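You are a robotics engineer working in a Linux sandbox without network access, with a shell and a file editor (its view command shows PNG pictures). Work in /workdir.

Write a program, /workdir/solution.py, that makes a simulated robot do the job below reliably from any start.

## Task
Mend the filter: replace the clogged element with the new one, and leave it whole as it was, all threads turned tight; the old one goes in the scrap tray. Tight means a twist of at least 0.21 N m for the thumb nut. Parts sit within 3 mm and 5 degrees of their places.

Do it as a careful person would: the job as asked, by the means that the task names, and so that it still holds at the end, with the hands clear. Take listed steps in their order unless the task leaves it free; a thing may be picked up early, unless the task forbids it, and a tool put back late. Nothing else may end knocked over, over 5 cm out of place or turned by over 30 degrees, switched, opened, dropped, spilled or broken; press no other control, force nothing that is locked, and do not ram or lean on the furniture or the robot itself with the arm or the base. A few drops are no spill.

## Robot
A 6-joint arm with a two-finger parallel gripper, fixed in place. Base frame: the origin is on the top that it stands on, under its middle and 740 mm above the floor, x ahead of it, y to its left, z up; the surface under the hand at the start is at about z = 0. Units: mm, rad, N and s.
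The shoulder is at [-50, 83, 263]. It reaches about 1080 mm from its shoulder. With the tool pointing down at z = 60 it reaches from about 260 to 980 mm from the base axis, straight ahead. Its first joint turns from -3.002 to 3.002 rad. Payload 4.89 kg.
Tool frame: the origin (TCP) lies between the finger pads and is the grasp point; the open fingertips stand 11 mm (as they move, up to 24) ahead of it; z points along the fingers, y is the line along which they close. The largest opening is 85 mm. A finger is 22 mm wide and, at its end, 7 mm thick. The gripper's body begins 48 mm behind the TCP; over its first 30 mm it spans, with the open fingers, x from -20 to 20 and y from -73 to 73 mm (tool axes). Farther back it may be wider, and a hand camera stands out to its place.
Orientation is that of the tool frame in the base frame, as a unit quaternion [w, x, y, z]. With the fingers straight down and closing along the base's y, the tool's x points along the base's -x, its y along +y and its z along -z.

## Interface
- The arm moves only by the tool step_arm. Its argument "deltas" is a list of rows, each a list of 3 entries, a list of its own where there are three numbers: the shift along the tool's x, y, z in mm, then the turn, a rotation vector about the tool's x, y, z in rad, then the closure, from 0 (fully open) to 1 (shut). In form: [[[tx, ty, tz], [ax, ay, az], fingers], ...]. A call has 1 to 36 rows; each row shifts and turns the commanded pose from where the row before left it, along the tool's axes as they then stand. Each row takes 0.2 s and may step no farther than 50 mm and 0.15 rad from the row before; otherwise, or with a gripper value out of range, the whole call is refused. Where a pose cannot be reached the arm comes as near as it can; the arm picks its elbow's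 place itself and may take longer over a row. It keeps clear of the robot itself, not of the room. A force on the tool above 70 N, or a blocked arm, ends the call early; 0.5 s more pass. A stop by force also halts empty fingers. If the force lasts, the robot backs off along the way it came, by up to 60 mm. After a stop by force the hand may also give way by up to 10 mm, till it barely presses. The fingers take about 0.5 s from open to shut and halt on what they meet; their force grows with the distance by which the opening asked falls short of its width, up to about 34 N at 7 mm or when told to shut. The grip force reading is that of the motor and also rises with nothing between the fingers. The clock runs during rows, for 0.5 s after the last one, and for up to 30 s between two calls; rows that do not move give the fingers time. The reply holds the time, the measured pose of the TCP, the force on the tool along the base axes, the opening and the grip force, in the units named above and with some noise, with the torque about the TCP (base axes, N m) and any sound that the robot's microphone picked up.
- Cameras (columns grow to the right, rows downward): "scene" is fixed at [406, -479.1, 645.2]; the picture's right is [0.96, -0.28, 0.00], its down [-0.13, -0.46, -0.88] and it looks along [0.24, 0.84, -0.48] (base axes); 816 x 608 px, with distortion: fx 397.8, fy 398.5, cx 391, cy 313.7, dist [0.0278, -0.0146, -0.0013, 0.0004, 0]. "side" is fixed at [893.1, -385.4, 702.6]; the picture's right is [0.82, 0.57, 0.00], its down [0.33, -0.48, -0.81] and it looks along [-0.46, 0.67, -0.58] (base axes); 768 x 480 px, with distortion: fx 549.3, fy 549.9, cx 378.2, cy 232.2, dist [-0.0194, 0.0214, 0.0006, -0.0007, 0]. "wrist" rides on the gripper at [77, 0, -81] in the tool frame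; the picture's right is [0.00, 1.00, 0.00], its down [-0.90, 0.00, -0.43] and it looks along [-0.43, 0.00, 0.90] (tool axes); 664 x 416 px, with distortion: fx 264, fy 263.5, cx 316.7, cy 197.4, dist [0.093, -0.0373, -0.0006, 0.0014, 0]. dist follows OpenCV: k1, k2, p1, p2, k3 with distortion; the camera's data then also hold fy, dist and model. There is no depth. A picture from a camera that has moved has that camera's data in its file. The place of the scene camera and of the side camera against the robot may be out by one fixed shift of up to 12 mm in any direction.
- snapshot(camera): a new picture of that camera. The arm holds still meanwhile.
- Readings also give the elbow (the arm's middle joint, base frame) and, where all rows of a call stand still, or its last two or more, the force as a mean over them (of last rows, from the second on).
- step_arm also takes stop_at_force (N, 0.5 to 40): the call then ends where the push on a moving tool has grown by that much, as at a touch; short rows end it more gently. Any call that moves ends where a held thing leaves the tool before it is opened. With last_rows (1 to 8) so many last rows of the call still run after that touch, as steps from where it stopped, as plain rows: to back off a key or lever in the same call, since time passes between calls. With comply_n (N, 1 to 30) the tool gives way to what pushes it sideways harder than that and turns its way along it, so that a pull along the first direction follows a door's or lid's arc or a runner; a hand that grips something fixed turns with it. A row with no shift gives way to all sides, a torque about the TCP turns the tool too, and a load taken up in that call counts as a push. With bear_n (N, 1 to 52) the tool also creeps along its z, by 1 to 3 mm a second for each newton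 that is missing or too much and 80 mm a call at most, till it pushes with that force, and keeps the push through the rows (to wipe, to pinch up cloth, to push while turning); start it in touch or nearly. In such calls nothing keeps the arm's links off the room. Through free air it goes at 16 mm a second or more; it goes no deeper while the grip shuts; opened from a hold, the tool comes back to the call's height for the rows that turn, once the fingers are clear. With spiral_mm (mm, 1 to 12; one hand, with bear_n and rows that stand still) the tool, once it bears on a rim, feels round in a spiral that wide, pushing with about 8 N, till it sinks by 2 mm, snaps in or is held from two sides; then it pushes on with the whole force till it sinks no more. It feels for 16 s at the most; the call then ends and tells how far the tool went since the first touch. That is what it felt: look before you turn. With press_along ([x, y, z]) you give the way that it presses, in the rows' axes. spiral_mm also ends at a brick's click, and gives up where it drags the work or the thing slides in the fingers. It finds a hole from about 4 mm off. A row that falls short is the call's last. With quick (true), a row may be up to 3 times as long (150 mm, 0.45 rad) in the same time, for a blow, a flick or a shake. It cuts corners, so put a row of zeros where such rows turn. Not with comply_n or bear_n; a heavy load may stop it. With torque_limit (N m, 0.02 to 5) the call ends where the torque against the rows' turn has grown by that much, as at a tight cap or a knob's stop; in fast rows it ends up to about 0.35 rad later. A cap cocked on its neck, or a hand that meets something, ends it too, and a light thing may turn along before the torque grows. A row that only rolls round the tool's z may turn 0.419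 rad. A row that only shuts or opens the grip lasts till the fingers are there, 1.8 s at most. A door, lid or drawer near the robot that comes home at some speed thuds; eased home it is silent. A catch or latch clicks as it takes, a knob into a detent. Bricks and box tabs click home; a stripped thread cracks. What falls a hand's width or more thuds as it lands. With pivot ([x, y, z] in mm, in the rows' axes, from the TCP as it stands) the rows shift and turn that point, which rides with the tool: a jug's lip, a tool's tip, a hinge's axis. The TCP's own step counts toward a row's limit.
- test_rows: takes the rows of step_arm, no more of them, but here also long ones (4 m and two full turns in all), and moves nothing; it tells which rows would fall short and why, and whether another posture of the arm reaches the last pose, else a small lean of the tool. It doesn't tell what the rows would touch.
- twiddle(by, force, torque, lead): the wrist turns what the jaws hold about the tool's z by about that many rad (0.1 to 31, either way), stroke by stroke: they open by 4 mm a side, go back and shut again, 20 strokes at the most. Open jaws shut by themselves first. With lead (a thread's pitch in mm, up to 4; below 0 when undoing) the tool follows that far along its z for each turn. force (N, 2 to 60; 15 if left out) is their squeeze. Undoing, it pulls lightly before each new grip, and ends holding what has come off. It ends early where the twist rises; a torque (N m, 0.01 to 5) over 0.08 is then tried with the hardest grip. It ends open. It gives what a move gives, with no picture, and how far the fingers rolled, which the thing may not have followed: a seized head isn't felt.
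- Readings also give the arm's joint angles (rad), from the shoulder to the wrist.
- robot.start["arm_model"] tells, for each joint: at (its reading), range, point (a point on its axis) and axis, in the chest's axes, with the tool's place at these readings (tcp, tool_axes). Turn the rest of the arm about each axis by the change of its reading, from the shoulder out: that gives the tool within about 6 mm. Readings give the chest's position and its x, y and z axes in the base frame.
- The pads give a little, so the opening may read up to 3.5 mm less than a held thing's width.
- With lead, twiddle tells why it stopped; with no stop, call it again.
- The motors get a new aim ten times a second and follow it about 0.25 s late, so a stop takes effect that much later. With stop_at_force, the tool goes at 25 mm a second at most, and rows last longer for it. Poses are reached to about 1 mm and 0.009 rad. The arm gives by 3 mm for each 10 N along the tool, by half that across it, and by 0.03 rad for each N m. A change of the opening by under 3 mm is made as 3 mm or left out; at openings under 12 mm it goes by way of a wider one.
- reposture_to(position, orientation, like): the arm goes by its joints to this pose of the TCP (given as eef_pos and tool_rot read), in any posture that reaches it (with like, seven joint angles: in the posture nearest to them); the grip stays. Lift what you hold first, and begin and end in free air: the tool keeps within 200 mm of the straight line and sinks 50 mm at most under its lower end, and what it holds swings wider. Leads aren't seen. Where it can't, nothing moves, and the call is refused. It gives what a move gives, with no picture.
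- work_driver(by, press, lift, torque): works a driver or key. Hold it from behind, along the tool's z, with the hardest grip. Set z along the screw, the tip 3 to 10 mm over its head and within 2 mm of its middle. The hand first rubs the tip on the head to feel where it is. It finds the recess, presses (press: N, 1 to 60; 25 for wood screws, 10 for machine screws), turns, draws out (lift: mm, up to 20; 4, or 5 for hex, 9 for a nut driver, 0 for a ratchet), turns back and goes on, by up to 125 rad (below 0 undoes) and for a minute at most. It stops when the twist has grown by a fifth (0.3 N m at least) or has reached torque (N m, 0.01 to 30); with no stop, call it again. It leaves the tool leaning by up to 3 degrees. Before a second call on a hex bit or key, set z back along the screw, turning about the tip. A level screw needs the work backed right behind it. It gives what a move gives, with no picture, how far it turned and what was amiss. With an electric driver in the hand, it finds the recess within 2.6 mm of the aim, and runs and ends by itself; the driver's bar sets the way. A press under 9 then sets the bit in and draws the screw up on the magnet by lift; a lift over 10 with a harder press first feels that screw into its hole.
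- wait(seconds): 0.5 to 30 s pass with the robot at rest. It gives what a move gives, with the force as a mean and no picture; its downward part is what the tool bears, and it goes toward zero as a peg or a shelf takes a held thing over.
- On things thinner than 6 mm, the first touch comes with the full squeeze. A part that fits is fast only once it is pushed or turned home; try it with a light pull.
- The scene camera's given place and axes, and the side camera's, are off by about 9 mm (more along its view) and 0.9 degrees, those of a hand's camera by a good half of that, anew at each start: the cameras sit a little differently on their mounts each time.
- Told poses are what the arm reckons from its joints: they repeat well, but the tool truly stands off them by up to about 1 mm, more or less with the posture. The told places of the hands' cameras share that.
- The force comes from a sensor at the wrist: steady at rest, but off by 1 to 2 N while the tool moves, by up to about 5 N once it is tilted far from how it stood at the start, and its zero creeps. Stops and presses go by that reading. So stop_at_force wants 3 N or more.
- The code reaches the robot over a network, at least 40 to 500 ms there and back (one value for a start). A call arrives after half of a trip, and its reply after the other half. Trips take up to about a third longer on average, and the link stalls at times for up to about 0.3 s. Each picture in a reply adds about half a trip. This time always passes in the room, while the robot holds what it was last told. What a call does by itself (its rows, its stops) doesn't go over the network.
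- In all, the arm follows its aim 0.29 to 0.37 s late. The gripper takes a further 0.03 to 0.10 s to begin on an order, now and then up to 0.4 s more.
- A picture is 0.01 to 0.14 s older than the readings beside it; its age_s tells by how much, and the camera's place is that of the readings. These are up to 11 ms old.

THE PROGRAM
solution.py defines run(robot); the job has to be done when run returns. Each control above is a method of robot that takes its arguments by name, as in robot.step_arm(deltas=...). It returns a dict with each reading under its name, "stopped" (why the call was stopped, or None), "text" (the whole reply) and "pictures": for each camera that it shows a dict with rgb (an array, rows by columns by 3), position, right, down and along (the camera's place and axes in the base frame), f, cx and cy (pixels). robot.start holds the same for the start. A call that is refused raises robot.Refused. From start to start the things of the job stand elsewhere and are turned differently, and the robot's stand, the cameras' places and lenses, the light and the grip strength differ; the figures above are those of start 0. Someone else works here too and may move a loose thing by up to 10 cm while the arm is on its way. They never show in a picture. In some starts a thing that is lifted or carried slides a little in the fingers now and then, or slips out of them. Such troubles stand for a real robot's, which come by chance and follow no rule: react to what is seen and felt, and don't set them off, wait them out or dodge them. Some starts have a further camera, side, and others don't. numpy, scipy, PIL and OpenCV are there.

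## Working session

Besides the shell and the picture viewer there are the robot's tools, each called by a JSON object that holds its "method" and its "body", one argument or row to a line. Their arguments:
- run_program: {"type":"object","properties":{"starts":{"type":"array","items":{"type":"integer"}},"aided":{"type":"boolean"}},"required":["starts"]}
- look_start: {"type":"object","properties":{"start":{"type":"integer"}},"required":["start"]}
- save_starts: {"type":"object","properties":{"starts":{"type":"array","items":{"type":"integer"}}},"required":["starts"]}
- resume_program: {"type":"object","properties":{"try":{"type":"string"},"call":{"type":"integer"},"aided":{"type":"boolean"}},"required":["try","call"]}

Start 0 reads:
t: 0.0
eef_pos: [202.6, 410.5, 393.6]
tool_rot: [0.0, 0.001, 1.0, 0.0]
contact_force: [0.0, 0.0, 0.0]
ft_torque: [0.0, 0.0, 0.0]
gripper_width: 85.3
finger_force: 0.1
joint angles: [0.923, -0.18, 0.0, 1.868, 1.688, 1.571, 0.925]
elbow: [8.0, -56.1, 681.0]
chest position: [-0.2, -0.0, 263.2]
chest axes: [[1.0, 0.0, 0.0], [0.0, 1.0, 0.0], [0.0, 0.0, 1.0]]
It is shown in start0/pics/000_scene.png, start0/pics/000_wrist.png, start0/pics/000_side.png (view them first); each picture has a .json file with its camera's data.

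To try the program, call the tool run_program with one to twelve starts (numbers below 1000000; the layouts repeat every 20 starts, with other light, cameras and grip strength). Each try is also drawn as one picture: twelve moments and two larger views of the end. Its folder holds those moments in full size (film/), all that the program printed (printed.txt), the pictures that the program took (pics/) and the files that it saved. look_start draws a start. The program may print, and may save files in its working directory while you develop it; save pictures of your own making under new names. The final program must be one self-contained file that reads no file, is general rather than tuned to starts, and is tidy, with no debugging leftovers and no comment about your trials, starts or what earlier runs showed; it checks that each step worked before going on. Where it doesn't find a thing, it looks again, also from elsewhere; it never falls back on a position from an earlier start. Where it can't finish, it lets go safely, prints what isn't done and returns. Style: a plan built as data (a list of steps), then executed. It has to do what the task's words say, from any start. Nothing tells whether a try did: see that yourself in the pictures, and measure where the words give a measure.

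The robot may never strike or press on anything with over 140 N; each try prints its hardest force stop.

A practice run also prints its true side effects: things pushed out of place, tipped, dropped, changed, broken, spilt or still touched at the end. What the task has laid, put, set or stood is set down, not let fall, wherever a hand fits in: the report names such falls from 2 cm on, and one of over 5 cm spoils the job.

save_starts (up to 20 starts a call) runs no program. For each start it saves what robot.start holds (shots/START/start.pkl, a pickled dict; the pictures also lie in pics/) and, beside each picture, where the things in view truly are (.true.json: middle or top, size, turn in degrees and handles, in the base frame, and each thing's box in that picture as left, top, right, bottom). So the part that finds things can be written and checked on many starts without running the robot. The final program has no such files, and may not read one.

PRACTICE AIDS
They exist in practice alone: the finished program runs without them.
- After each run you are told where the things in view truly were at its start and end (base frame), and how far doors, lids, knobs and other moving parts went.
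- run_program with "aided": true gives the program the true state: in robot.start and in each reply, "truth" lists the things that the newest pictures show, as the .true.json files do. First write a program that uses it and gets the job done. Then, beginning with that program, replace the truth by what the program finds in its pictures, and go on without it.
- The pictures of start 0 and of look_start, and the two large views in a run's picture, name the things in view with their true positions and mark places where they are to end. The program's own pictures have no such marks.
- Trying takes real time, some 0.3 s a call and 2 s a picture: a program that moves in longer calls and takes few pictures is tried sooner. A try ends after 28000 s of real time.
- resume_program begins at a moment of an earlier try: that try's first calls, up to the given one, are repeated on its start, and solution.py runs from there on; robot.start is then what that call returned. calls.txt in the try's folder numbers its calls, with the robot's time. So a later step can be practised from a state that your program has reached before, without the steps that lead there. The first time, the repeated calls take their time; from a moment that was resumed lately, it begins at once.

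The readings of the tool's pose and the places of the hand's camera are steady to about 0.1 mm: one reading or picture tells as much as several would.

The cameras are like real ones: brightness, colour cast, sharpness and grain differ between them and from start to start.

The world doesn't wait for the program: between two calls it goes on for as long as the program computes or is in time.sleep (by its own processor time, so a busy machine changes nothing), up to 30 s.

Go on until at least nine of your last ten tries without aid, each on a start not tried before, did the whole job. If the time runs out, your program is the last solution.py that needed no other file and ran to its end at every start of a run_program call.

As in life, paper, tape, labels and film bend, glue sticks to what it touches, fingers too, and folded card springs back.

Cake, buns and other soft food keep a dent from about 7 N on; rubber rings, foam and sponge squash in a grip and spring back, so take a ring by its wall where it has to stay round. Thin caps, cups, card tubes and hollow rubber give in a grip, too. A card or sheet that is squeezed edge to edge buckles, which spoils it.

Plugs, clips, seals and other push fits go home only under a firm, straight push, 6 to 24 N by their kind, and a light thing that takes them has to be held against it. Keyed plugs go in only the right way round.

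```bash
cd /workdir; ls -laR . | head -50; for f in start0/pics/*.json; do echo $f; cat $f; echo; done; nproc; free -g; python3 -V; pip list 2>/dev/null
```

```text
.:
total 16
drwxr-xr-x  4 agent agent 4096 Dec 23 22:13 .
drwxr-xr-x 22 root  root  4096 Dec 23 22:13 ..
drwxr-xr-x  2 agent agent 4096 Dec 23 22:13 pics
drwxr-xr-x  3 agent agent 4096 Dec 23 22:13 start0

./pics:
total 8
drwxr-xr-x 2 agent agent 4096 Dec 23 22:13 .
drwxr-xr-x 4 agent agent 4096 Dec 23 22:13 ..

./start0:
total 12
drwxr-xr-x 3 agent agent 4096 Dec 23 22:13 .
drwxr-xr-x 4 agent agent 4096 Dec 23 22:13 ..
drwxr-xr-x 2 agent agent 4096 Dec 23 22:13 pics

./start0/pics:
total 1328
drwxr-xr-x 2 agent agent   4096 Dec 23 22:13 .
drwxr-xr-x 3 agent agent   4096 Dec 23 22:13 ..
-rw-r--r-- 1 agent agent    274 Jan  1  1970 000_scene.json
-rw-r--r-- 1 agent agent 569168 Jan  1  1970 000_scene.png
-rw-r--r-- 1 agent agent    271 Jan  1  1970 000_side.json
-rw-r--r-- 1 agent agent 418381 Jan  1  1970 000_side.png
-rw-r--r-- 1 agent agent    269 Jan  1  1970 000_wrist.json
-rw-r--r-- 1 agent agent 348080 Jan  1  1970 000_wrist.png
start0/pics/000_scene.json
{"position": [406.0, -479.1, 645.2], "right": [0.9609, -0.2771, 0.0], "down": [-0.1335, -0.4629, -0.8763], "along": [0.2428, 0.842, -0.4818], "f": 397.8, "cx": 391.0, "cy": 313.7, "fy": 398.5, "dist": [0.0278, -0.0146, -0.0013, 0.0004, 0], "model": "radial", "age_s": 0.092}
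start0/pics/000_side.json
{"position": [893.1, -385.4, 702.6], "right": [0.822, 0.5694, 0.0], "down": [0.332, -0.4792, -0.8125], "along": [-0.4627, 0.6679, -0.583], "f": 549.3, "cx": 378.2, "cy": 232.2, "fy": 549.9, "dist": [-0.0194, 0.0214, 0.0006, -0.0007, 0], "model": "radial", "age_s": 0.071}
start0/pics/000_wrist.json
{"position": [125.3, 410.3, 475.5], "right": [0.0012, 1.0, 0.001], "down": [0.9024, -0.0015, 0.4309], "along": [0.4309, 0.0004, -0.9024], "f": 264.0, "cx": 316.7, "cy": 197.4, "fy": 263.5, "dist": [0.093, -0.0373, -0.0006, 0.0014, 0], "model": "radial", "age_s": 0.034}
2
               total        used        free      shared  buff/cache   available
Mem:               3           0           3           0           0           3
Swap:              0           0           0
Python 3.13.15
```

View /workdir/start0/pics/000_scene.png

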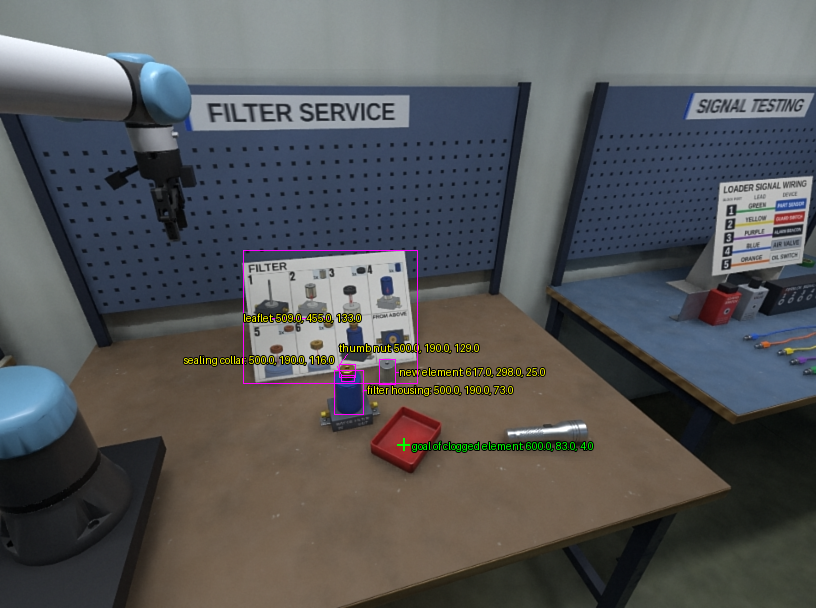

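View /workdir/start0/pics/000_wrist.png

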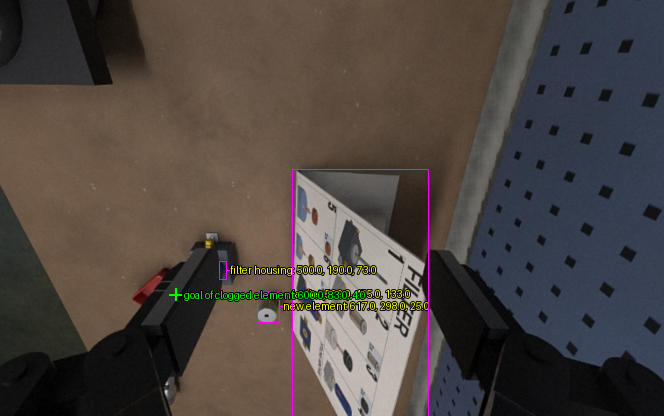

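View /workdir/start0/pics/000_side.png

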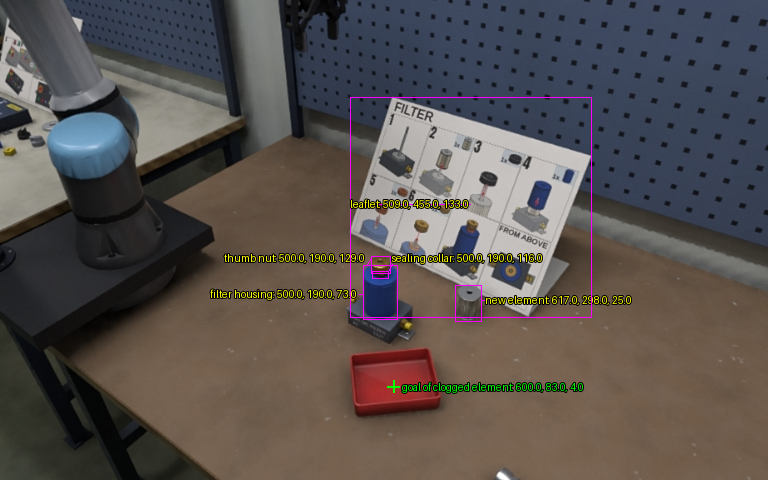

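{"method": "save_starts", "body": {
  "starts": [0,1,2,3,4,5,6,7,8,9,10,11,12,13,14,15,16,17,18,19]
}}

```text
shots/0: start.pkl, pics/000_scene.true.json, pics/000_wrist.true.json, pics/000_side.true.json
shots/1: start.pkl, pics/000_scene.true.json, pics/000_wrist.true.json, pics/000_side.true.json
shots/2: start.pkl, pics/000_scene.true.json, pics/000_wrist.true.json, pics/000_side.true.json
shots/3: start.pkl, pics/000_scene.true.json, pics/000_wrist.true.json, pics/000_side.true.json
shots/4: start.pkl, pics/000_scene.true.json, pics/000_wrist.true.json, pics/000_side.true.json
shots/5: start.pkl, pics/000_scene.true.json, pics/000_wrist.true.json, pics/000_side.true.json
shots/6: start.pkl, pics/000_scene.true.json, pics/000_wrist.true.json, pics/000_side.true.json
shots/7: start.pkl, pics/000_scene.true.json, pics/000_wrist.true.json, pics/000_side.true.json
shots/8: start.pkl, pics/000_scene.true.json, pics/000_wrist.true.json, pics/000_side.true.json
shots/9: start.pkl, pics/000_scene.true.json, pics/000_wrist.true.json, pics/000_side.true.json
shots/10: start.pkl, pics/000_scene.true.json, pics/000_wrist.true.json, pics/000_side.true.json
shots/11: start.pkl, pics/000_scene.true.json, pics/000_wrist.true.json, pics/000_side.true.json
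shots/12: start.pkl, pics/000_scene.true.json, pics/000_wrist.true.json, pics/000_side.true.json
shots/13: start.pkl, pics/000_scene.true.json, pics/000_wrist.true.json, pics/000_side.true.json
shots/14: start.pkl, pics/000_scene.true.json, pics/000_wrist.true.json, pics/000_side.true.json
shots/15: start.pkl, pics/000_scene.true.json, pics/000_wrist.true.json, pics/000_side.true.json
shots/16: start.pkl, pics/000_scene.true.json, pics/000_wrist.true.json, pics/000_side.true.json
shots/17: start.pkl, pics/000_scene.true.json, pics/000_wrist.true.json, pics/000_side.true.json
shots/18: start.pkl, pics/000_scene.true.json, pics/000_wrist.true.json, pics/000_side.true.json
shots/19: start.pkl, pics/000_scene.true.json, pics/000_wrist.true.json, pics/000_side.true.json
```

```bash
cd /workdir; ls shots/0 shots/0/pics; cat shots/0/pics/000_scene.true.json; echo; python3 -c "
import pickle,numpy as np
d=pickle.load(open('shots/0/start.pkl','rb'))
for k,v in d.items():
    if k=='pictures':
        for c,p in v.items(): print(c,{a:(b.shape if hasattr(b,'shape') else b) for a,b in p.items()})
    else: print(k,repr(v))
import cv2,scipy; print(cv2.__version__,scipy.__version__,np.__version__)
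"
```

```text
shots/0:
pics
start.pkl

shots/0/pics:
000_scene.json
000_scene.png
000_scene.true.json
000_side.json
000_side.png
000_side.true.json
000_wrist.json
000_wrist.png
000_wrist.true.json
{"time_s": 0.0, "things": [{"name": "new element", "centre": [617.0, 298.0, 25.0], "size": [42.0, 42.0, 50.0], "yaw": -60.0, "tilt": 0, "foot_top_z": [0.0, 50.0], "box": [379, 359, 395, 384]}, {"name": "filter housing", "centre": [500.0, 190.0, 73.0], "size": [58.0, 58.0, 78.0], "yaw": 0.0, "tilt": 0, "foot_top_z": [34.0, 112.0], "box": [334, 370, 363, 414]}, {"name": "sealing collar", "centre": [500.0, 190.0, 116.0], "size": [26.0, 26.0, 9.0], "yaw": 0.0, "tilt": 0, "foot_top_z": [112.0, 121.0], "box": [341, 375, 354, 381]}, {"name": "thumb nut", "centre": [500.0, 190.0, 129.0], "size": [32.0, 32.0, 17.0], "yaw": 0.0, "tilt": 0, "foot_top_z": [121.0, 138.0], "box": [339, 364, 355, 377]}, {"name": "scrap tray", "top": [600.0, 83.0, 4.0], "size": [116.0, 86.0], "yaw": 42.0}, {"name": "leaflet", "centre": [509.0, 455.0, 133.0], "size": [420.0, 193.0, 265.0], "yaw": -3.0, "tilt": 0, "foot_top_z": [0.0, 265.0], "box": [243, 250, 417, 383]}]}
stopped None
text 't: 0.0\neef_pos: [202.6, 410.5, 393.6]\ntool_rot: [0.0, 0.001, 1.0, 0.0]\ncontact_force: [0.0, 0.0, 0.0]\nft_torque: [0.0, 0.0, 0.0]\ngripper_width: 85.3\nfinger_force: 0.1\njoint angles: [0.923, -0.18, 0.0, 1.868, 1.688, 1.571, 0.925]\nelbow: [8.0, -56.1, 681.0]\nchest position: [-0.2, -0.0, 263.2]\nchest axes: [[1.0, 0.0, 0.0], [0.0, 1.0, 0.0], [0.0, 0.0, 1.0]]'
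t 0.0
eef_pos [202.6, 410.5, 393.6]
tool_rot [0.0, 0.001, 1.0, 0.0]
contact_force [0.0, 0.0, 0.0]
ft_torque [0.0, 0.0, 0.0]
gripper_width 85.3
finger_force 0.1
joint angles [0.923, -0.18, 0.0, 1.868, 1.688, 1.571, 0.925]
elbow [8.0, -56.1, 681.0]
chest position [-0.2, -0.0, 263.2]
chest axes [[1.0, 0.0, 0.0], [0.0, 1.0, 0.0], [0.0, 0.0, 1.0]]
scene {'position': (3,), 'right': (3,), 'down': (3,), 'along': (3,), 'f': 397.8, 'cx': 391.0, 'cy': 313.7, 'fy': 398.5, 'dist': (5,), 'model': 'radial', 'age_s': 0.092, 'rgb': (608, 816, 3)}
wrist {'position': (3,), 'right': (3,), 'down': (3,), 'along': (3,), 'f': 264.0, 'cx': 316.7, 'cy': 197.4, 'fy': 263.5, 'dist': (5,), 'model': 'radial', 'age_s': 0.034, 'rgb': (416, 664, 3)}
side {'position': (3,), 'right': (3,), 'down': (3,), 'along': (3,), 'f': 549.3, 'cx': 378.2, 'cy': 232.2, 'fy': 549.9, 'dist': (5,), 'model': 'radial', 'age_s': 0.071, 'rgb': (480, 768, 3)}
arm_model {'at': [0.92328, -0.18012, 0.0, 1.86733, 1.68791, 1.57132, 0.9245], 'range': [[-2.96706, 2.96706], [-1.65806, 1.95477], [0.0, 0.0], [0.03491, 2.86234], [-1.15192, 4.76475], [-2.96706, 2.96706], [-3.05433, 3.05433]], 'point': [[60.0, 0.0, 0.0], [-50.1, 83.2, 0.0], [-50.1, 83.2, 0.0], [8.5, -56.5, 418.2], [243.3, 254.0, 372.6], [142.1, 330.6, 372.6], [202.5, 410.4, 272.7]], 'axis': [[0.0, 0.0, 1.0], [-0.7976, 0.6032, 0.0], [0.0, 0.0, 0.0], [-0.7976, 0.6032, 0.0], [0.7976, -0.6032, 0.0], [-0.6032, -0.7976, -0.0006], [0.0007, 0.0001, -1.0]], 'slides': [False, False, False, False, False, False, False], 'tcp': [202.6, 410.4, 130.6], 'tool_axes': [[-1.0, 0.0013, -0.0007], [0.0013, 1.0, 0.0001], [0.0007, 0.0001, -1.0]]}
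4.12.0 1.16.1 2.3.5
```

```bash
cd /workdir; python3 -c "
import pickle,json,glob,numpy as np
for s in range(20):
    d=pickle.load(open(f'shots/{s}/start.pkl','rb'))
    print('==',s,d['eef_pos'],d['tool_rot'],list(d['pictures']),[ (c,p['rgb'].shape,p['position'],p['f']) for c,p in d['pictures'].items()])
    seen={}
    for f in glob.glob(f'shots/{s}/pics/*.true.json'):
        t=json.load(open(f))
        for o in (t if isinstance(t,list) else t.get('things',t)):
            seen[o['name']]={k:v for k,v in o.items() if k not in('box','name')}
    for k,v in seen.items(): print('   ',k,v)
"
```

```text
== 0 [202.6, 410.5, 393.6] [0.0, 0.001, 1.0, 0.0] ['scene', 'wrist', 'side'] [('scene', (608, 816, 3), array([ 406. , -479.1,  645.2]), 397.8), ('wrist', (416, 664, 3), array([125.3, 410.3, 475.5]), 264.0), ('side', (480, 768, 3), array([ 893.1, -385.4,  702.6]), 549.3)]
    new element {'centre': [617.0, 298.0, 25.0], 'size': [42.0, 42.0, 50.0], 'yaw': -60.0, 'tilt': 0, 'foot_top_z': [0.0, 50.0]}
    filter housing {'centre': [500.0, 190.0, 73.0], 'size': [58.0, 58.0, 78.0], 'yaw': 0.0, 'tilt': 0, 'foot_top_z': [34.0, 112.0]}
    sealing collar {'centre': [500.0, 190.0, 116.0], 'size': [26.0, 26.0, 9.0], 'yaw': 0.0, 'tilt': 0, 'foot_top_z': [112.0, 121.0]}
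    thumb nut {'centre': [500.0, 190.0, 129.0], 'size': [32.0, 32.0, 17.0], 'yaw': 0.0, 'tilt': 0, 'foot_top_z': [121.0, 138.0]}
    scrap tray {'top': [600.0, 83.0, 4.0], 'size': [116.0, 86.0], 'yaw': 42.0}
    leaflet {'centre': [509.0, 455.0, 133.0], 'size': [420.0, 193.0, 265.0], 'yaw': -3.0, 'tilt': 0, 'foot_top_z': [0.0, 265.0]}
== 1 [377.9, 414.4, 405.0] [0.0, 0.0, 1.0, 0.0] ['scene', 'wrist', 'side'] [('scene', (608, 816, 3), array([  62. , -633.5,  643.1]), 398.0), ('wrist', (416, 664, 3), array([300.8, 414.4, 486.7]), 264.0), ('side', (480, 768, 3), array([1095., -399.,  654.]), 642.2)]
    new element {'centre': [600.0, 37.0, 25.0], 'size': [42.0, 42.0, 50.0], 'yaw': -11.0, 'tilt': 0, 'foot_top_z': [0.0, 50.0]}
    filter housing {'centre': [500.0, 140.0, 73.0], 'size': [58.0, 58.0, 78.0], 'yaw': 0.0, 'tilt': 0, 'foot_top_z': [34.0, 112.0]}
    sealing collar {'centre': [500.0, 140.0, 116.0], 'size': [26.0, 26.0, 9.0], 'yaw': 0.0, 'tilt': 0, 'foot_top_z': [112.0, 121.0]}
    thumb nut {'centre': [500.0, 140.0, 129.0], 'size': [32.0, 32.0, 17.0], 'yaw': 0.0, 'tilt': 0, 'foot_top_z': [121.0, 138.0]}
    scrap tray {'top': [724.0, 180.0, 4.0], 'size': [116.0, 86.0], 'yaw': 7.0}
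    leaflet {'centre': [569.0, 410.0, 133.0], 'size': [420.0, 193.0, 265.0], 'yaw': -15.0, 'tilt': 0, 'foot_top_z': [0.0, 265.0]}
== 2 [437.7, -274.9, 415.5] [0.0, 0.0, 1.0, 0.0] ['scene', 'wrist', 'side'] [('scene', (608, 816, 3), array([  68.9, -645.2,  801.9]), 388.9), ('wrist', (416, 664, 3), array([ 361.1, -275.5,  497.6]), 264.0), ('side', (480, 768, 3), array([ 911.7, -506.8,  741.8]), 642.2)]
    new element {'centre': [723.0, 134.0, 25.0], 'size': [42.0, 42.0, 50.0], 'yaw': -2.0, 'tilt': 0, 'foot_top_z': [0.0, 50.0]}
    filter housing {'centre': [500.0, 140.0, 73.0], 'size': [58.0, 58.0, 78.0], 'yaw': 0.0, 'tilt': 0, 'foot_top_z': [34.0, 112.0]}
    sealing collar {'centre': [500.0, 140.0, 116.0], 'size': [26.0, 26.0, 9.0], 'yaw': 0.0, 'tilt': 0, 'foot_top_z': [112.0, 121.0]}
    thumb nut {'centre': [500.0, 140.0, 129.0], 'size': [32.0, 32.0, 17.0], 'yaw': 0.0, 'tilt': 0, 'foot_top_z': [121.0, 138.0]}
    scrap tray {'top': [663.0, 33.0, 4.0], 'size': [116.0, 86.0], 'yaw': 176.0}
== 3 [500.8, -171.9, 384.2] [0.0, 0.0, 1.0, 0.0] ['scene', 'wrist', 'side'] [('scene', (608, 816, 3), array([406. , 482.6, 800.5]), 432.4), ('wrist', (416, 664, 3), array([ 424.1, -171.5,  466.2]), 264.0), ('side', (480, 768, 3), array([1025. , -246.1,  773.9]), 642.2)]
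    new element {'centre': [598.0, 45.0, 25.0], 'size': [42.0, 42.0, 50.0], 'yaw': -87.0, 'tilt': 0, 'foot_top_z': [0.0, 50.0]}
    filter housing {'centre': [500.0, 140.0, 73.0], 'size': [58.0, 58.0, 78.0], 'yaw': 0.0, 'tilt': 0, 'foot_top_z': [34.0, 112.0]}
    sealing collar {'centre': [500.0, 140.0, 116.0], 'size': [26.0, 26.0, 9.0], 'yaw': 0.0, 'tilt': 0, 'foot_top_z': [112.0, 121.0]}
    thumb nut {'centre': [500.0, 140.0, 129.0], 'size': [32.0, 32.0, 17.0], 'yaw': 0.0, 'tilt': 0, 'foot_top_z': [121.0, 138.0]}
    scrap tray {'top': [674.0, 183.0, 4.0], 'size': [116.0, 86.0], 'yaw': -40.0}
== 4 [551.1, 203.7, 363.2] [0.0, 0.0, 1.0, 0.0] ['scene', 'wrist', 'side'] [('scene', (608, 816, 3), array([ 411.8, -629.5,  649.7]), 349.7), ('wrist', (416, 664, 3), array([473.6, 203.9, 445.2]), 264.0), ('side', (480, 768, 3), array([ 990.2, -202.1,  794.1]), 642.2)]
    new element {'centre': [437.0, 81.0, 25.0], 'size': [42.0, 42.0, 50.0], 'yaw': 100.0, 'tilt': 0, 'foot_top_z': [0.0, 50.0]}
    filter housing {'centre': [400.0, 190.0, 73.0], 'size': [58.0, 58.0, 78.0], 'yaw': 0.0, 'tilt': 0, 'foot_top_z': [34.0, 112.0]}
    sealing collar {'centre': [400.0, 190.0, 116.0], 'size': [26.0, 26.0, 9.0], 'yaw': 0.0, 'tilt': 0, 'foot_top_z': [112.0, 121.0]}
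    thumb nut {'centre': [400.0, 190.0, 129.0], 'size': [32.0, 32.0, 17.0], 'yaw': 0.0, 'tilt': 0, 'foot_top_z': [121.0, 138.0]}
    scrap tray {'centre': [650.0, 300.0, 15.0], 'size': [130.0, 100.0, 30.0], 'yaw': 0.0, 'tilt': 0, 'foot_top_z': [0.0, 30.0]}
    leaflet {'centre': [383.0, 502.0, 133.0], 'size': [420.0, 193.0, 265.0], 'yaw': -2.0, 'tilt': 0, 'foot_top_z': [0.0, 265.0]}
== 5 [376.6, -229.4, 379.5] [0.0, 0.0, 1.0, 0.0] ['scene', 'wrist', 'side'] [('scene', (608, 816, 3), array([414.3, 488.2, 800.7]), 337.9), ('wrist', (416, 664, 3), array([ 299.1, -229.6,  461.6]), 264.0), ('side', (480, 768, 3), array([1278. , -175.8,  679.4]), 632.2)]
    new element {'centre': [749.0, 74.0, 25.0], 'size': [42.0, 42.0, 50.0], 'yaw': 84.0, 'tilt': 0, 'foot_top_z': [0.0, 50.0]}
    filter housing {'centre': [550.0, 140.0, 73.0], 'size': [58.0, 58.0, 78.0], 'yaw': 0.0, 'tilt': 0, 'foot_top_z': [34.0, 112.0]}
    sealing collar {'centre': [550.0, 140.0, 116.0], 'size': [26.0, 26.0, 9.0], 'yaw': 0.0, 'tilt': 0, 'foot_top_z': [112.0, 121.0]}
    thumb nut {'centre': [550.0, 140.0, 129.0], 'size': [32.0, 32.0, 17.0], 'yaw': 0.0, 'tilt': 0, 'foot_top_z': [121.0, 138.0]}
    scrap tray {'top': [800.0, 250.0, 4.0], 'size': [116.0, 86.0], 'yaw': 180.0}
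== 6 [486.0, 102.1, 399.5] [0.0, 0.0, 1.0, 0.0] ['scene', 'wrist', 'side'] [('scene', (608, 816, 3), array([ 234.5, -636.6,  642.2]), 374.9), ('wrist', (416, 664, 3), array([408.3, 102.1, 481.6]), 264.0), ('side', (480, 768, 3), array([1120.8, -678.7,  804.1]), 642.2)]
    new element {'centre': [486.0, 162.0, 25.0], 'size': [42.0, 42.0, 50.0], 'yaw': -88.0, 'tilt': 0, 'foot_top_z': [0.0, 50.0]}
    filter housing {'centre': [400.0, 90.0, 73.0], 'size': [58.0, 58.0, 78.0], 'yaw': 0.0, 'tilt': 0, 'foot_top_z': [34.0, 112.0]}
    sealing collar {'centre': [400.0, 90.0, 116.0], 'size': [26.0, 26.0, 9.0], 'yaw': 0.0, 'tilt': 0, 'foot_top_z': [112.0, 121.0]}
    thumb nut {'centre': [400.0, 90.0, 129.0], 'size': [32.0, 32.0, 17.0], 'yaw': 0.0, 'tilt': 0, 'foot_top_z': [121.0, 138.0]}
    scrap tray {'centre': [650.0, 200.0, 15.0], 'size': [130.0, 100.0, 30.0], 'yaw': 0.0, 'tilt': 0, 'foot_top_z': [0.0, 30.0]}
== 7 [332.8, 396.9, 369.3] [0.0, 0.0, 1.0, 0.0] ['scene', 'wrist', 'side'] [('scene', (608, 816, 3), array([ 218.4, -626.6,  649.1]), 339.1), ('wrist', (416, 664, 3), array([256.3, 397.3, 451.2]), 264.0), ('side', (480, 768, 3), array([ 986.2, -192.5,  833.4]), 642.2)]
    new element {'centre': [693.0, 278.0, 25.0], 'size': [42.0, 42.0, 50.0], 'yaw': 68.0, 'tilt': 0, 'foot_top_z': [0.0, 50.0]}
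    filter housing {'centre': [550.0, 240.0, 73.0], 'size': [58.0, 58.0, 78.0], 'yaw': 0.0, 'tilt': 0, 'foot_top_z': [34.0, 112.0]}
    sealing collar {'centre': [550.0, 240.0, 116.0], 'size': [26.0, 26.0, 9.0], 'yaw': 0.0, 'tilt': 0, 'foot_top_z': [112.0, 121.0]}
    thumb nut {'centre': [550.0, 240.0, 129.0], 'size': [32.0, 32.0, 17.0], 'yaw': 0.0, 'tilt': 0, 'foot_top_z': [121.0, 138.0]}
    scrap tray {'top': [800.0, 350.0, 4.0], 'size': [116.0, 86.0], 'yaw': 180.0}
    leaflet {'centre': [424.0, 460.0, 133.0], 'size': [420.0, 193.0, 265.0], 'yaw': -11.0, 'tilt': 0, 'foot_top_z': [0.0, 265.0]}
== 8 [290.4, 354.2, 338.6] [0.0, -0.001, 1.0, 0.0] ['scene', 'wrist', 'side'] [('scene', (608, 816, 3), array([ 226.9, -479.3,  805.4]), 367.4), ('wrist', (416, 664, 3), array([212.9, 354.4, 420.1]), 264.0), ('side', (480, 768, 3), array([1197.6, -562.9, 1003.8]), 642.2)]
    new element {'centre': [705.0, 34.0, 25.0], 'size': [42.0, 42.0, 50.0], 'yaw': -52.0, 'tilt': 0, 'foot_top_z': [0.0, 50.0]}
    filter housing {'centre': [550.0, 90.0, 73.0], 'size': [58.0, 58.0, 78.0], 'yaw': 0.0, 'tilt': 0, 'foot_top_z': [34.0, 112.0]}
    sealing collar {'centre': [550.0, 90.0, 116.0], 'size': [26.0, 26.0, 9.0], 'yaw': 0.0, 'tilt': 0, 'foot_top_z': [112.0, 121.0]}
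    thumb nut {'centre': [550.0, 90.0, 129.0], 'size': [32.0, 32.0, 17.0], 'yaw': 0.0, 'tilt': 0, 'foot_top_z': [121.0, 138.0]}
    scrap tray {'top': [770.0, 156.0, 4.0], 'size': [116.0, 86.0], 'yaw': 30.0}
    leaflet {'centre': [577.0, 384.0, 133.0], 'size': [420.0, 193.0, 265.0], 'yaw': -4.0, 'tilt': 0, 'foot_top_z': [0.0, 265.0]}
== 9 [488.9, -151.3, 365.2] [0.0, 0.0, 1.0, -0.001] ['scene', 'wrist', 'side'] [('scene', (608, 816, 3), array([ 228.8, -641.9,  795.4]), 342.5), ('wrist', (416, 664, 3), array([ 411.8, -151.8,  447. ]), 264.0), ('side', (480, 768, 3), array([1316.2, -197.8, 1077.7]), 642.2)]
    new element {'centre': [821.0, 176.0, 25.0], 'size': [42.0, 42.0, 50.0], 'yaw': -21.0, 'tilt': 0, 'foot_top_z': [0.0, 50.0]}
    filter housing {'centre': [500.0, 240.0, 73.0], 'size': [58.0, 58.0, 78.0], 'yaw': 0.0, 'tilt': 0, 'foot_top_z': [34.0, 112.0]}
    sealing collar {'centre': [500.0, 240.0, 116.0], 'size': [26.0, 26.0, 9.0], 'yaw': 0.0, 'tilt': 0, 'foot_top_z': [112.0, 121.0]}
    thumb nut {'centre': [500.0, 240.0, 129.0], 'size': [32.0, 32.0, 17.0], 'yaw': 0.0, 'tilt': 0, 'foot_top_z': [121.0, 138.0]}
    scrap tray {'top': [616.0, 149.0, 4.0], 'size': [116.0, 86.0], 'yaw': 119.0}
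== 10 [489.9, -136.3, 350.1] [0.0, 0.001, 1.0, 0.0] ['scene', 'wrist', 'side'] [('scene', (608, 816, 3), array([  54.1, -627.7,  647.2]), 331.6), ('wrist', (416, 664, 3), array([ 412.9, -135.7,  431.9]), 264.0), ('side', (480, 768, 3), array([1128.9, -256.8,  759.3]), 642.2)]
    new element {'centre': [658.0, 164.0, 25.0], 'size': [42.0, 42.0, 50.0], 'yaw': 72.0, 'tilt': 0, 'foot_top_z': [0.0, 50.0]}
    filter housing {'centre': [550.0, 190.0, 73.0], 'size': [58.0, 58.0, 78.0], 'yaw': 0.0, 'tilt': 0, 'foot_top_z': [34.0, 112.0]}
    sealing collar {'centre': [550.0, 190.0, 116.0], 'size': [26.0, 26.0, 9.0], 'yaw': 0.0, 'tilt': 0, 'foot_top_z': [112.0, 121.0]}
    thumb nut {'centre': [550.0, 190.0, 129.0], 'size': [32.0, 32.0, 17.0], 'yaw': 0.0, 'tilt': 0, 'foot_top_z': [121.0, 138.0]}
    scrap tray {'top': [800.0, 300.0, 4.0], 'size': [116.0, 86.0], 'yaw': 180.0}
== 11 [294.9, 347.1, 363.3] [0.001, -0.001, 1.0, 0.001] ['scene', 'wrist', 'side'] [('scene', (608, 816, 3), array([ 404.7, -480.1,  643.1]), 391.0), ('wrist', (416, 664, 3), array([217.6, 345.9, 445.6]), 264.0), ('side', (480, 768, 3), array([1252.7, -171.3,  665.3]), 564.2)]
    new element {'centre': [821.0, 113.0, 25.0], 'size': [42.0, 42.0, 50.0], 'yaw': -61.0, 'tilt': 0, 'foot_top_z': [0.0, 50.0]}
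    filter housing {'centre': [500.0, 90.0, 73.0], 'size': [58.0, 58.0, 78.0], 'yaw': 0.0, 'tilt': 0, 'foot_top_z': [34.0, 112.0]}
    sealing collar {'centre': [500.0, 90.0, 116.0], 'size': [26.0, 26.0, 9.0], 'yaw': 0.0, 'tilt': 0, 'foot_top_z': [112.0, 121.0]}
    thumb nut {'centre': [500.0, 90.0, 129.0], 'size': [32.0, 32.0, 17.0], 'yaw': 0.0, 'tilt': 0, 'foot_top_z': [121.0, 138.0]}
    scrap tray {'top': [626.0, 109.0, 4.0], 'size': [116.0, 86.0], 'yaw': 92.0}
    leaflet {'centre': [440.0, 361.0, 133.0], 'size': [420.0, 193.0, 265.0], 'yaw': 17.0, 'tilt': 0, 'foot_top_z': [0.0, 265.0]}
== 12 [462.2, 375.0, 367.9] [0.0, -0.001, 1.0, 0.002] ['scene', 'wrist', 'side'] [('scene', (608, 816, 3), array([ 228.4, -631. ,  803.6]), 422.5), ('wrist', (416, 664, 3), array([384.7, 375. , 449.7]), 264.0), ('side', (480, 768, 3), array([983.8, -80.5, 833.4]), 642.2)]
    new element {'centre': [484.0, 415.0, 25.0], 'size': [42.0, 42.0, 50.0], 'yaw': 149.0, 'tilt': 0, 'foot_top_z': [0.0, 50.0]}
    filter housing {'centre': [500.0, 240.0, 73.0], 'size': [58.0, 58.0, 78.0], 'yaw': 0.0, 'tilt': 0, 'foot_top_z': [34.0, 112.0]}
    sealing collar {'centre': [500.0, 240.0, 116.0], 'size': [26.0, 26.0, 9.0], 'yaw': 0.0, 'tilt': 0, 'foot_top_z': [112.0, 121.0]}
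    thumb nut {'centre': [500.0, 240.0, 129.0], 'size': [32.0, 32.0, 17.0], 'yaw': 0.0, 'tilt': 0, 'foot_top_z': [121.0, 138.0]}
    scrap tray {'top': [750.0, 350.0, 4.0], 'size': [116.0, 86.0], 'yaw': 180.0}
    leaflet {'centre': [508.0, 568.0, 133.0], 'size': [420.0, 193.0, 265.0], 'yaw': 1.0, 'tilt': 0, 'foot_top_z': [0.0, 265.0]}
== 13 [584.3, 105.0, 364.1] [0.0, 0.0, 1.0, -0.001] ['scene', 'wrist', 'side'] [('scene', (608, 816, 3), array([411.1, 494.3, 795.8]), 335.9), ('wrist', (416, 664, 3), array([507.9, 105.6, 446.2]), 264.0), ('side', (480, 768, 3), array([1026.5, -445.4,  625.5]), 642.2)]
    new element {'centre': [783.0, 172.0, 25.0], 'size': [42.0, 42.0, 50.0], 'yaw': -99.0, 'tilt': 0, 'foot_top_z': [0.0, 50.0]}
    filter housing {'centre': [550.0, 190.0, 73.0], 'size': [58.0, 58.0, 78.0], 'yaw': 0.0, 'tilt': 0, 'foot_top_z': [34.0, 112.0]}
    sealing collar {'centre': [550.0, 190.0, 116.0], 'size': [26.0, 26.0, 9.0], 'yaw': 0.0, 'tilt': 0, 'foot_top_z': [112.0, 121.0]}
    thumb nut {'centre': [550.0, 190.0, 129.0], 'size': [32.0, 32.0, 17.0], 'yaw': 0.0, 'tilt': 0, 'foot_top_z': [121.0, 138.0]}
    scrap tray {'top': [800.0, 300.0, 4.0], 'size': [116.0, 86.0], 'yaw': 180.0}
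    leaflet {'centre': [436.0, 381.0, 133.0], 'size': [420.0, 193.0, 265.0], 'yaw': -7.0, 'tilt': 0, 'foot_top_z': [0.0, 265.0]}
== 14 [463.8, -242.2, 339.9] [0.0, 0.0, 1.0, 0.0] ['scene', 'wrist', 'side'] [('scene', (608, 816, 3), array([  51.9, -630.5,  642. ]), 362.5), ('wrist', (416, 664, 3), array([ 387.2, -241.8,  421.8]), 264.0), ('side', (480, 768, 3), array([1343.1, -290.4, 1052.8]), 642.2)]
    new element {'centre': [637.0, -37.0, 25.0], 'size': [42.0, 42.0, 50.0], 'yaw': 138.0, 'tilt': 0, 'foot_top_z': [0.0, 50.0]}
    filter housing {'centre': [500.0, 140.0, 73.0], 'size': [58.0, 58.0, 78.0], 'yaw': 0.0, 'tilt': 0, 'foot_top_z': [34.0, 112.0]}
    sealing collar {'centre': [500.0, 140.0, 116.0], 'size': [26.0, 26.0, 9.0], 'yaw': 0.0, 'tilt': 0, 'foot_top_z': [112.0, 121.0]}
    thumb nut {'centre': [500.0, 140.0, 129.0], 'size': [32.0, 32.0, 17.0], 'yaw': 0.0, 'tilt': 0, 'foot_top_z': [121.0, 138.0]}
    scrap tray {'top': [750.0, 250.0, 4.0], 'size': [116.0, 86.0], 'yaw': 180.0}
== 15 [310.9, 349.0, 353.4] [-0.003, -0.003, 1.0, -0.002] ['scene', 'wrist', 'side'] [('scene', (608, 816, 3), array([ 223.5, -478.3,  645.8]), 418.3), ('wrist', (416, 664, 3), array([234.2, 348.6, 436.3]), 264.0), ('side', (480, 768, 3), array([  20.8, -288.7,  679.9]), 642.2)]
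    new element {'centre': [652.0, 152.0, 25.0], 'size': [42.0, 42.0, 50.0], 'yaw': -40.0, 'tilt': 0, 'foot_top_z': [0.0, 50.0]}
    filter housing {'centre': [500.0, 90.0, 73.0], 'size': [58.0, 58.0, 78.0], 'yaw': 0.0, 'tilt': 0, 'foot_top_z': [34.0, 112.0]}
    sealing collar {'centre': [500.0, 90.0, 116.0], 'size': [26.0, 26.0, 9.0], 'yaw': 0.0, 'tilt': 0, 'foot_top_z': [112.0, 121.0]}
    thumb nut {'centre': [500.0, 90.0, 129.0], 'size': [32.0, 32.0, 17.0], 'yaw': 0.0, 'tilt': 0, 'foot_top_z': [121.0, 138.0]}
    scrap tray {'top': [778.0, 96.0, 4.0], 'size': [116.0, 86.0], 'yaw': -123.0}
    leaflet {'centre': [459.0, 398.0, 133.0], 'size': [420.0, 193.0, 265.0], 'yaw': 1.0, 'tilt': 0, 'foot_top_z': [0.0, 265.0]}
== 16 [475.0, -110.4, 418.2] [0.0, -0.001, 1.0, 0.0] ['scene', 'wrist', 'side'] [('scene', (608, 816, 3), array([  60.9, -627.8,  655.7]), 330.9), ('wrist', (416, 664, 3), array([ 397.8, -111. ,  500.3]), 264.0), ('side', (480, 768, 3), array([1052.7, -343.1,  797.4]), 639.0)]
    new element {'centre': [734.0, 260.0, 25.0], 'size': [42.0, 42.0, 50.0], 'yaw': -54.0, 'tilt': 0, 'foot_top_z': [0.0, 50.0]}
    filter housing {'centre': [550.0, 240.0, 73.0], 'size': [58.0, 58.0, 78.0], 'yaw': 0.0, 'tilt': 0, 'foot_top_z': [34.0, 112.0]}
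    sealing collar {'centre': [550.0, 240.0, 116.0], 'size': [26.0, 26.0, 9.0], 'yaw': 0.0, 'tilt': 0, 'foot_top_z': [112.0, 121.0]}
    thumb nut {'centre': [550.0, 240.0, 129.0], 'size': [32.0, 32.0, 17.0], 'yaw': 0.0, 'tilt': 0, 'foot_top_z': [121.0, 138.0]}
    scrap tray {'top': [875.0, 221.0, 4.0], 'size': [116.0, 86.0], 'yaw': 133.0}
== 17 [494.6, -88.3, 402.2] [-0.001, 0.002, 1.0, 0.0] ['scene', 'wrist', 'side'] [('scene', (608, 816, 3), array([412.3, 486.3, 640.5]), 416.5), ('wrist', (416, 664, 3), array([417.8, -88.3, 484. ]), 264.0), ('side', (480, 768, 3), array([1291.3, -103.1,  673.4]), 571.6)]
    new element {'centre': [605.0, 269.0, 25.0], 'size': [42.0, 42.0, 50.0], 'yaw': 156.0, 'tilt': 0, 'foot_top_z': [0.0, 50.0]}
    filter housing {'centre': [550.0, 190.0, 73.0], 'size': [58.0, 58.0, 78.0], 'yaw': 0.0, 'tilt': 0, 'foot_top_z': [34.0, 112.0]}
    sealing collar {'centre': [550.0, 190.0, 116.0], 'size': [26.0, 26.0, 9.0], 'yaw': 0.0, 'tilt': 0, 'foot_top_z': [112.0, 121.0]}
    thumb nut {'centre': [550.0, 190.0, 129.0], 'size': [32.0, 32.0, 17.0], 'yaw': 0.0, 'tilt': 0, 'foot_top_z': [121.0, 138.0]}
    scrap tray {'top': [840.0, 194.0, 4.0], 'size': [116.0, 86.0], 'yaw': -66.0}
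== 18 [560.4, -19.1, 376.9] [0.0, -0.001, 1.0, 0.0] ['scene', 'wrist', 'side'] [('scene', (608, 816, 3), array([ 411.8, -636.2,  640.3]), 370.8), ('wrist', (416, 664, 3), array([483.8, -19.2, 459. ]), 264.0), ('side', (480, 768, 3), array([ 153.4, -420.5,  751.3]), 642.2)]
    new element {'centre': [759.0, 94.0, 25.0], 'size': [42.0, 42.0, 50.0], 'yaw': 143.0, 'tilt': 0, 'foot_top_z': [0.0, 50.0]}
    filter housing {'centre': [450.0, 90.0, 73.0], 'size': [58.0, 58.0, 78.0], 'yaw': 0.0, 'tilt': 0, 'foot_top_z': [34.0, 112.0]}
    sealing collar {'centre': [450.0, 90.0, 116.0], 'size': [26.0, 26.0, 9.0], 'yaw': 0.0, 'tilt': 0, 'foot_top_z': [112.0, 121.0]}
    thumb nut {'centre': [450.0, 90.0, 129.0], 'size': [32.0, 32.0, 17.0], 'yaw': 0.0, 'tilt': 0, 'foot_top_z': [121.0, 138.0]}
    scrap tray {'centre': [630.0, -13.0, 15.0], 'size': [130.0, 100.0, 30.0], 'yaw': 98.0, 'tilt': 0, 'foot_top_z': [0.0, 30.0]}
    leaflet {'centre': [512.0, 261.0, 133.0], 'size': [420.0, 193.0, 265.0], 'yaw': 0.0, 'tilt': 0, 'foot_top_z': [0.0, 265.0]}
== 19 [447.2, 52.8, 342.0] [0.0, 0.0, 1.0, 0.0] ['scene', 'wrist', 'side'] [('scene', (608, 816, 3), array([ 411.8, -480.7,  647.1]), 439.5), ('wrist', (416, 664, 3), array([370.7,  52.6, 423.9]), 264.0), ('side', (480, 768, 3), array([ 931.2, -358.4,  863.9]), 642.2)]
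    new element {'centre': [871.0, 156.0, 25.0], 'size': [42.0, 42.0, 50.0], 'yaw': 44.0, 'tilt': 0, 'foot_top_z': [0.0, 50.0]}
    filter housing {'centre': [550.0, 90.0, 73.0], 'size': [58.0, 58.0, 78.0], 'yaw': 0.0, 'tilt': 0, 'foot_top_z': [34.0, 112.0]}
    sealing collar {'centre': [550.0, 90.0, 116.0], 'size': [26.0, 26.0, 9.0], 'yaw': 0.0, 'tilt': 0, 'foot_top_z': [112.0, 121.0]}
    thumb nut {'centre': [550.0, 90.0, 129.0], 'size': [32.0, 32.0, 17.0], 'yaw': 0.0, 'tilt': 0, 'foot_top_z': [121.0, 138.0]}
    scrap tray {'centre': [724.0, 154.0, 15.0], 'size': [130.0, 100.0, 30.0], 'yaw': -14.0, 'tilt': 0, 'foot_top_z': [0.0, 30.0]}
    leaflet {'centre': [462.0, 370.0, 133.0], 'size': [420.0, 193.0, 265.0], 'yaw': -8.0, 'tilt': 0, 'foot_top_z': [0.0, 265.0]}
```

```bash
cd /workdir; mkdir -p view; cat > montage.py <<'E'
import pickle,cv2,numpy as np,sys
def mont(ims,cols,scale=1.0):
    h=max(i.shape[0] for i in ims); w=max(i.shape[1] for i in ims)
    rows=(len(ims)+cols-1)//cols
    M=np.zeros((rows*h,cols*w,3),np.uint8)
    for k,i in enumerate(ims):
        M[(k//cols)*h:(k//cols)*h+i.shape[0],(k%cols)*w:(k%cols)*w+i.shape[1]]=i
    return cv2.resize(M,None,fx=scale,fy=scale,interpolation=cv2.INTER_AREA if scale<1 else cv2.INTER_CUBIC)
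if __name__=='__main__':
    for cam in ('scene','side'):
      for g in range(4):
        ims=[]
        for s in range(g*6,min(20,g*6+6)):
            d=pickle.load(open(f'shots/{s}/start.pkl','rb'))
            im=cv2.cvtColor(d['pictures'][cam]['rgb'],cv2.COLOR_RGB2BGR).copy()
            cv2.putText(im,str(s),(10,30),0,1,(0,255,255),2); ims.append(im)
        cv2.imwrite(f'view/{cam}{g}.png',mont(ims,3,0.8))
E
python3 montage.py
```

```text
(no output)
```

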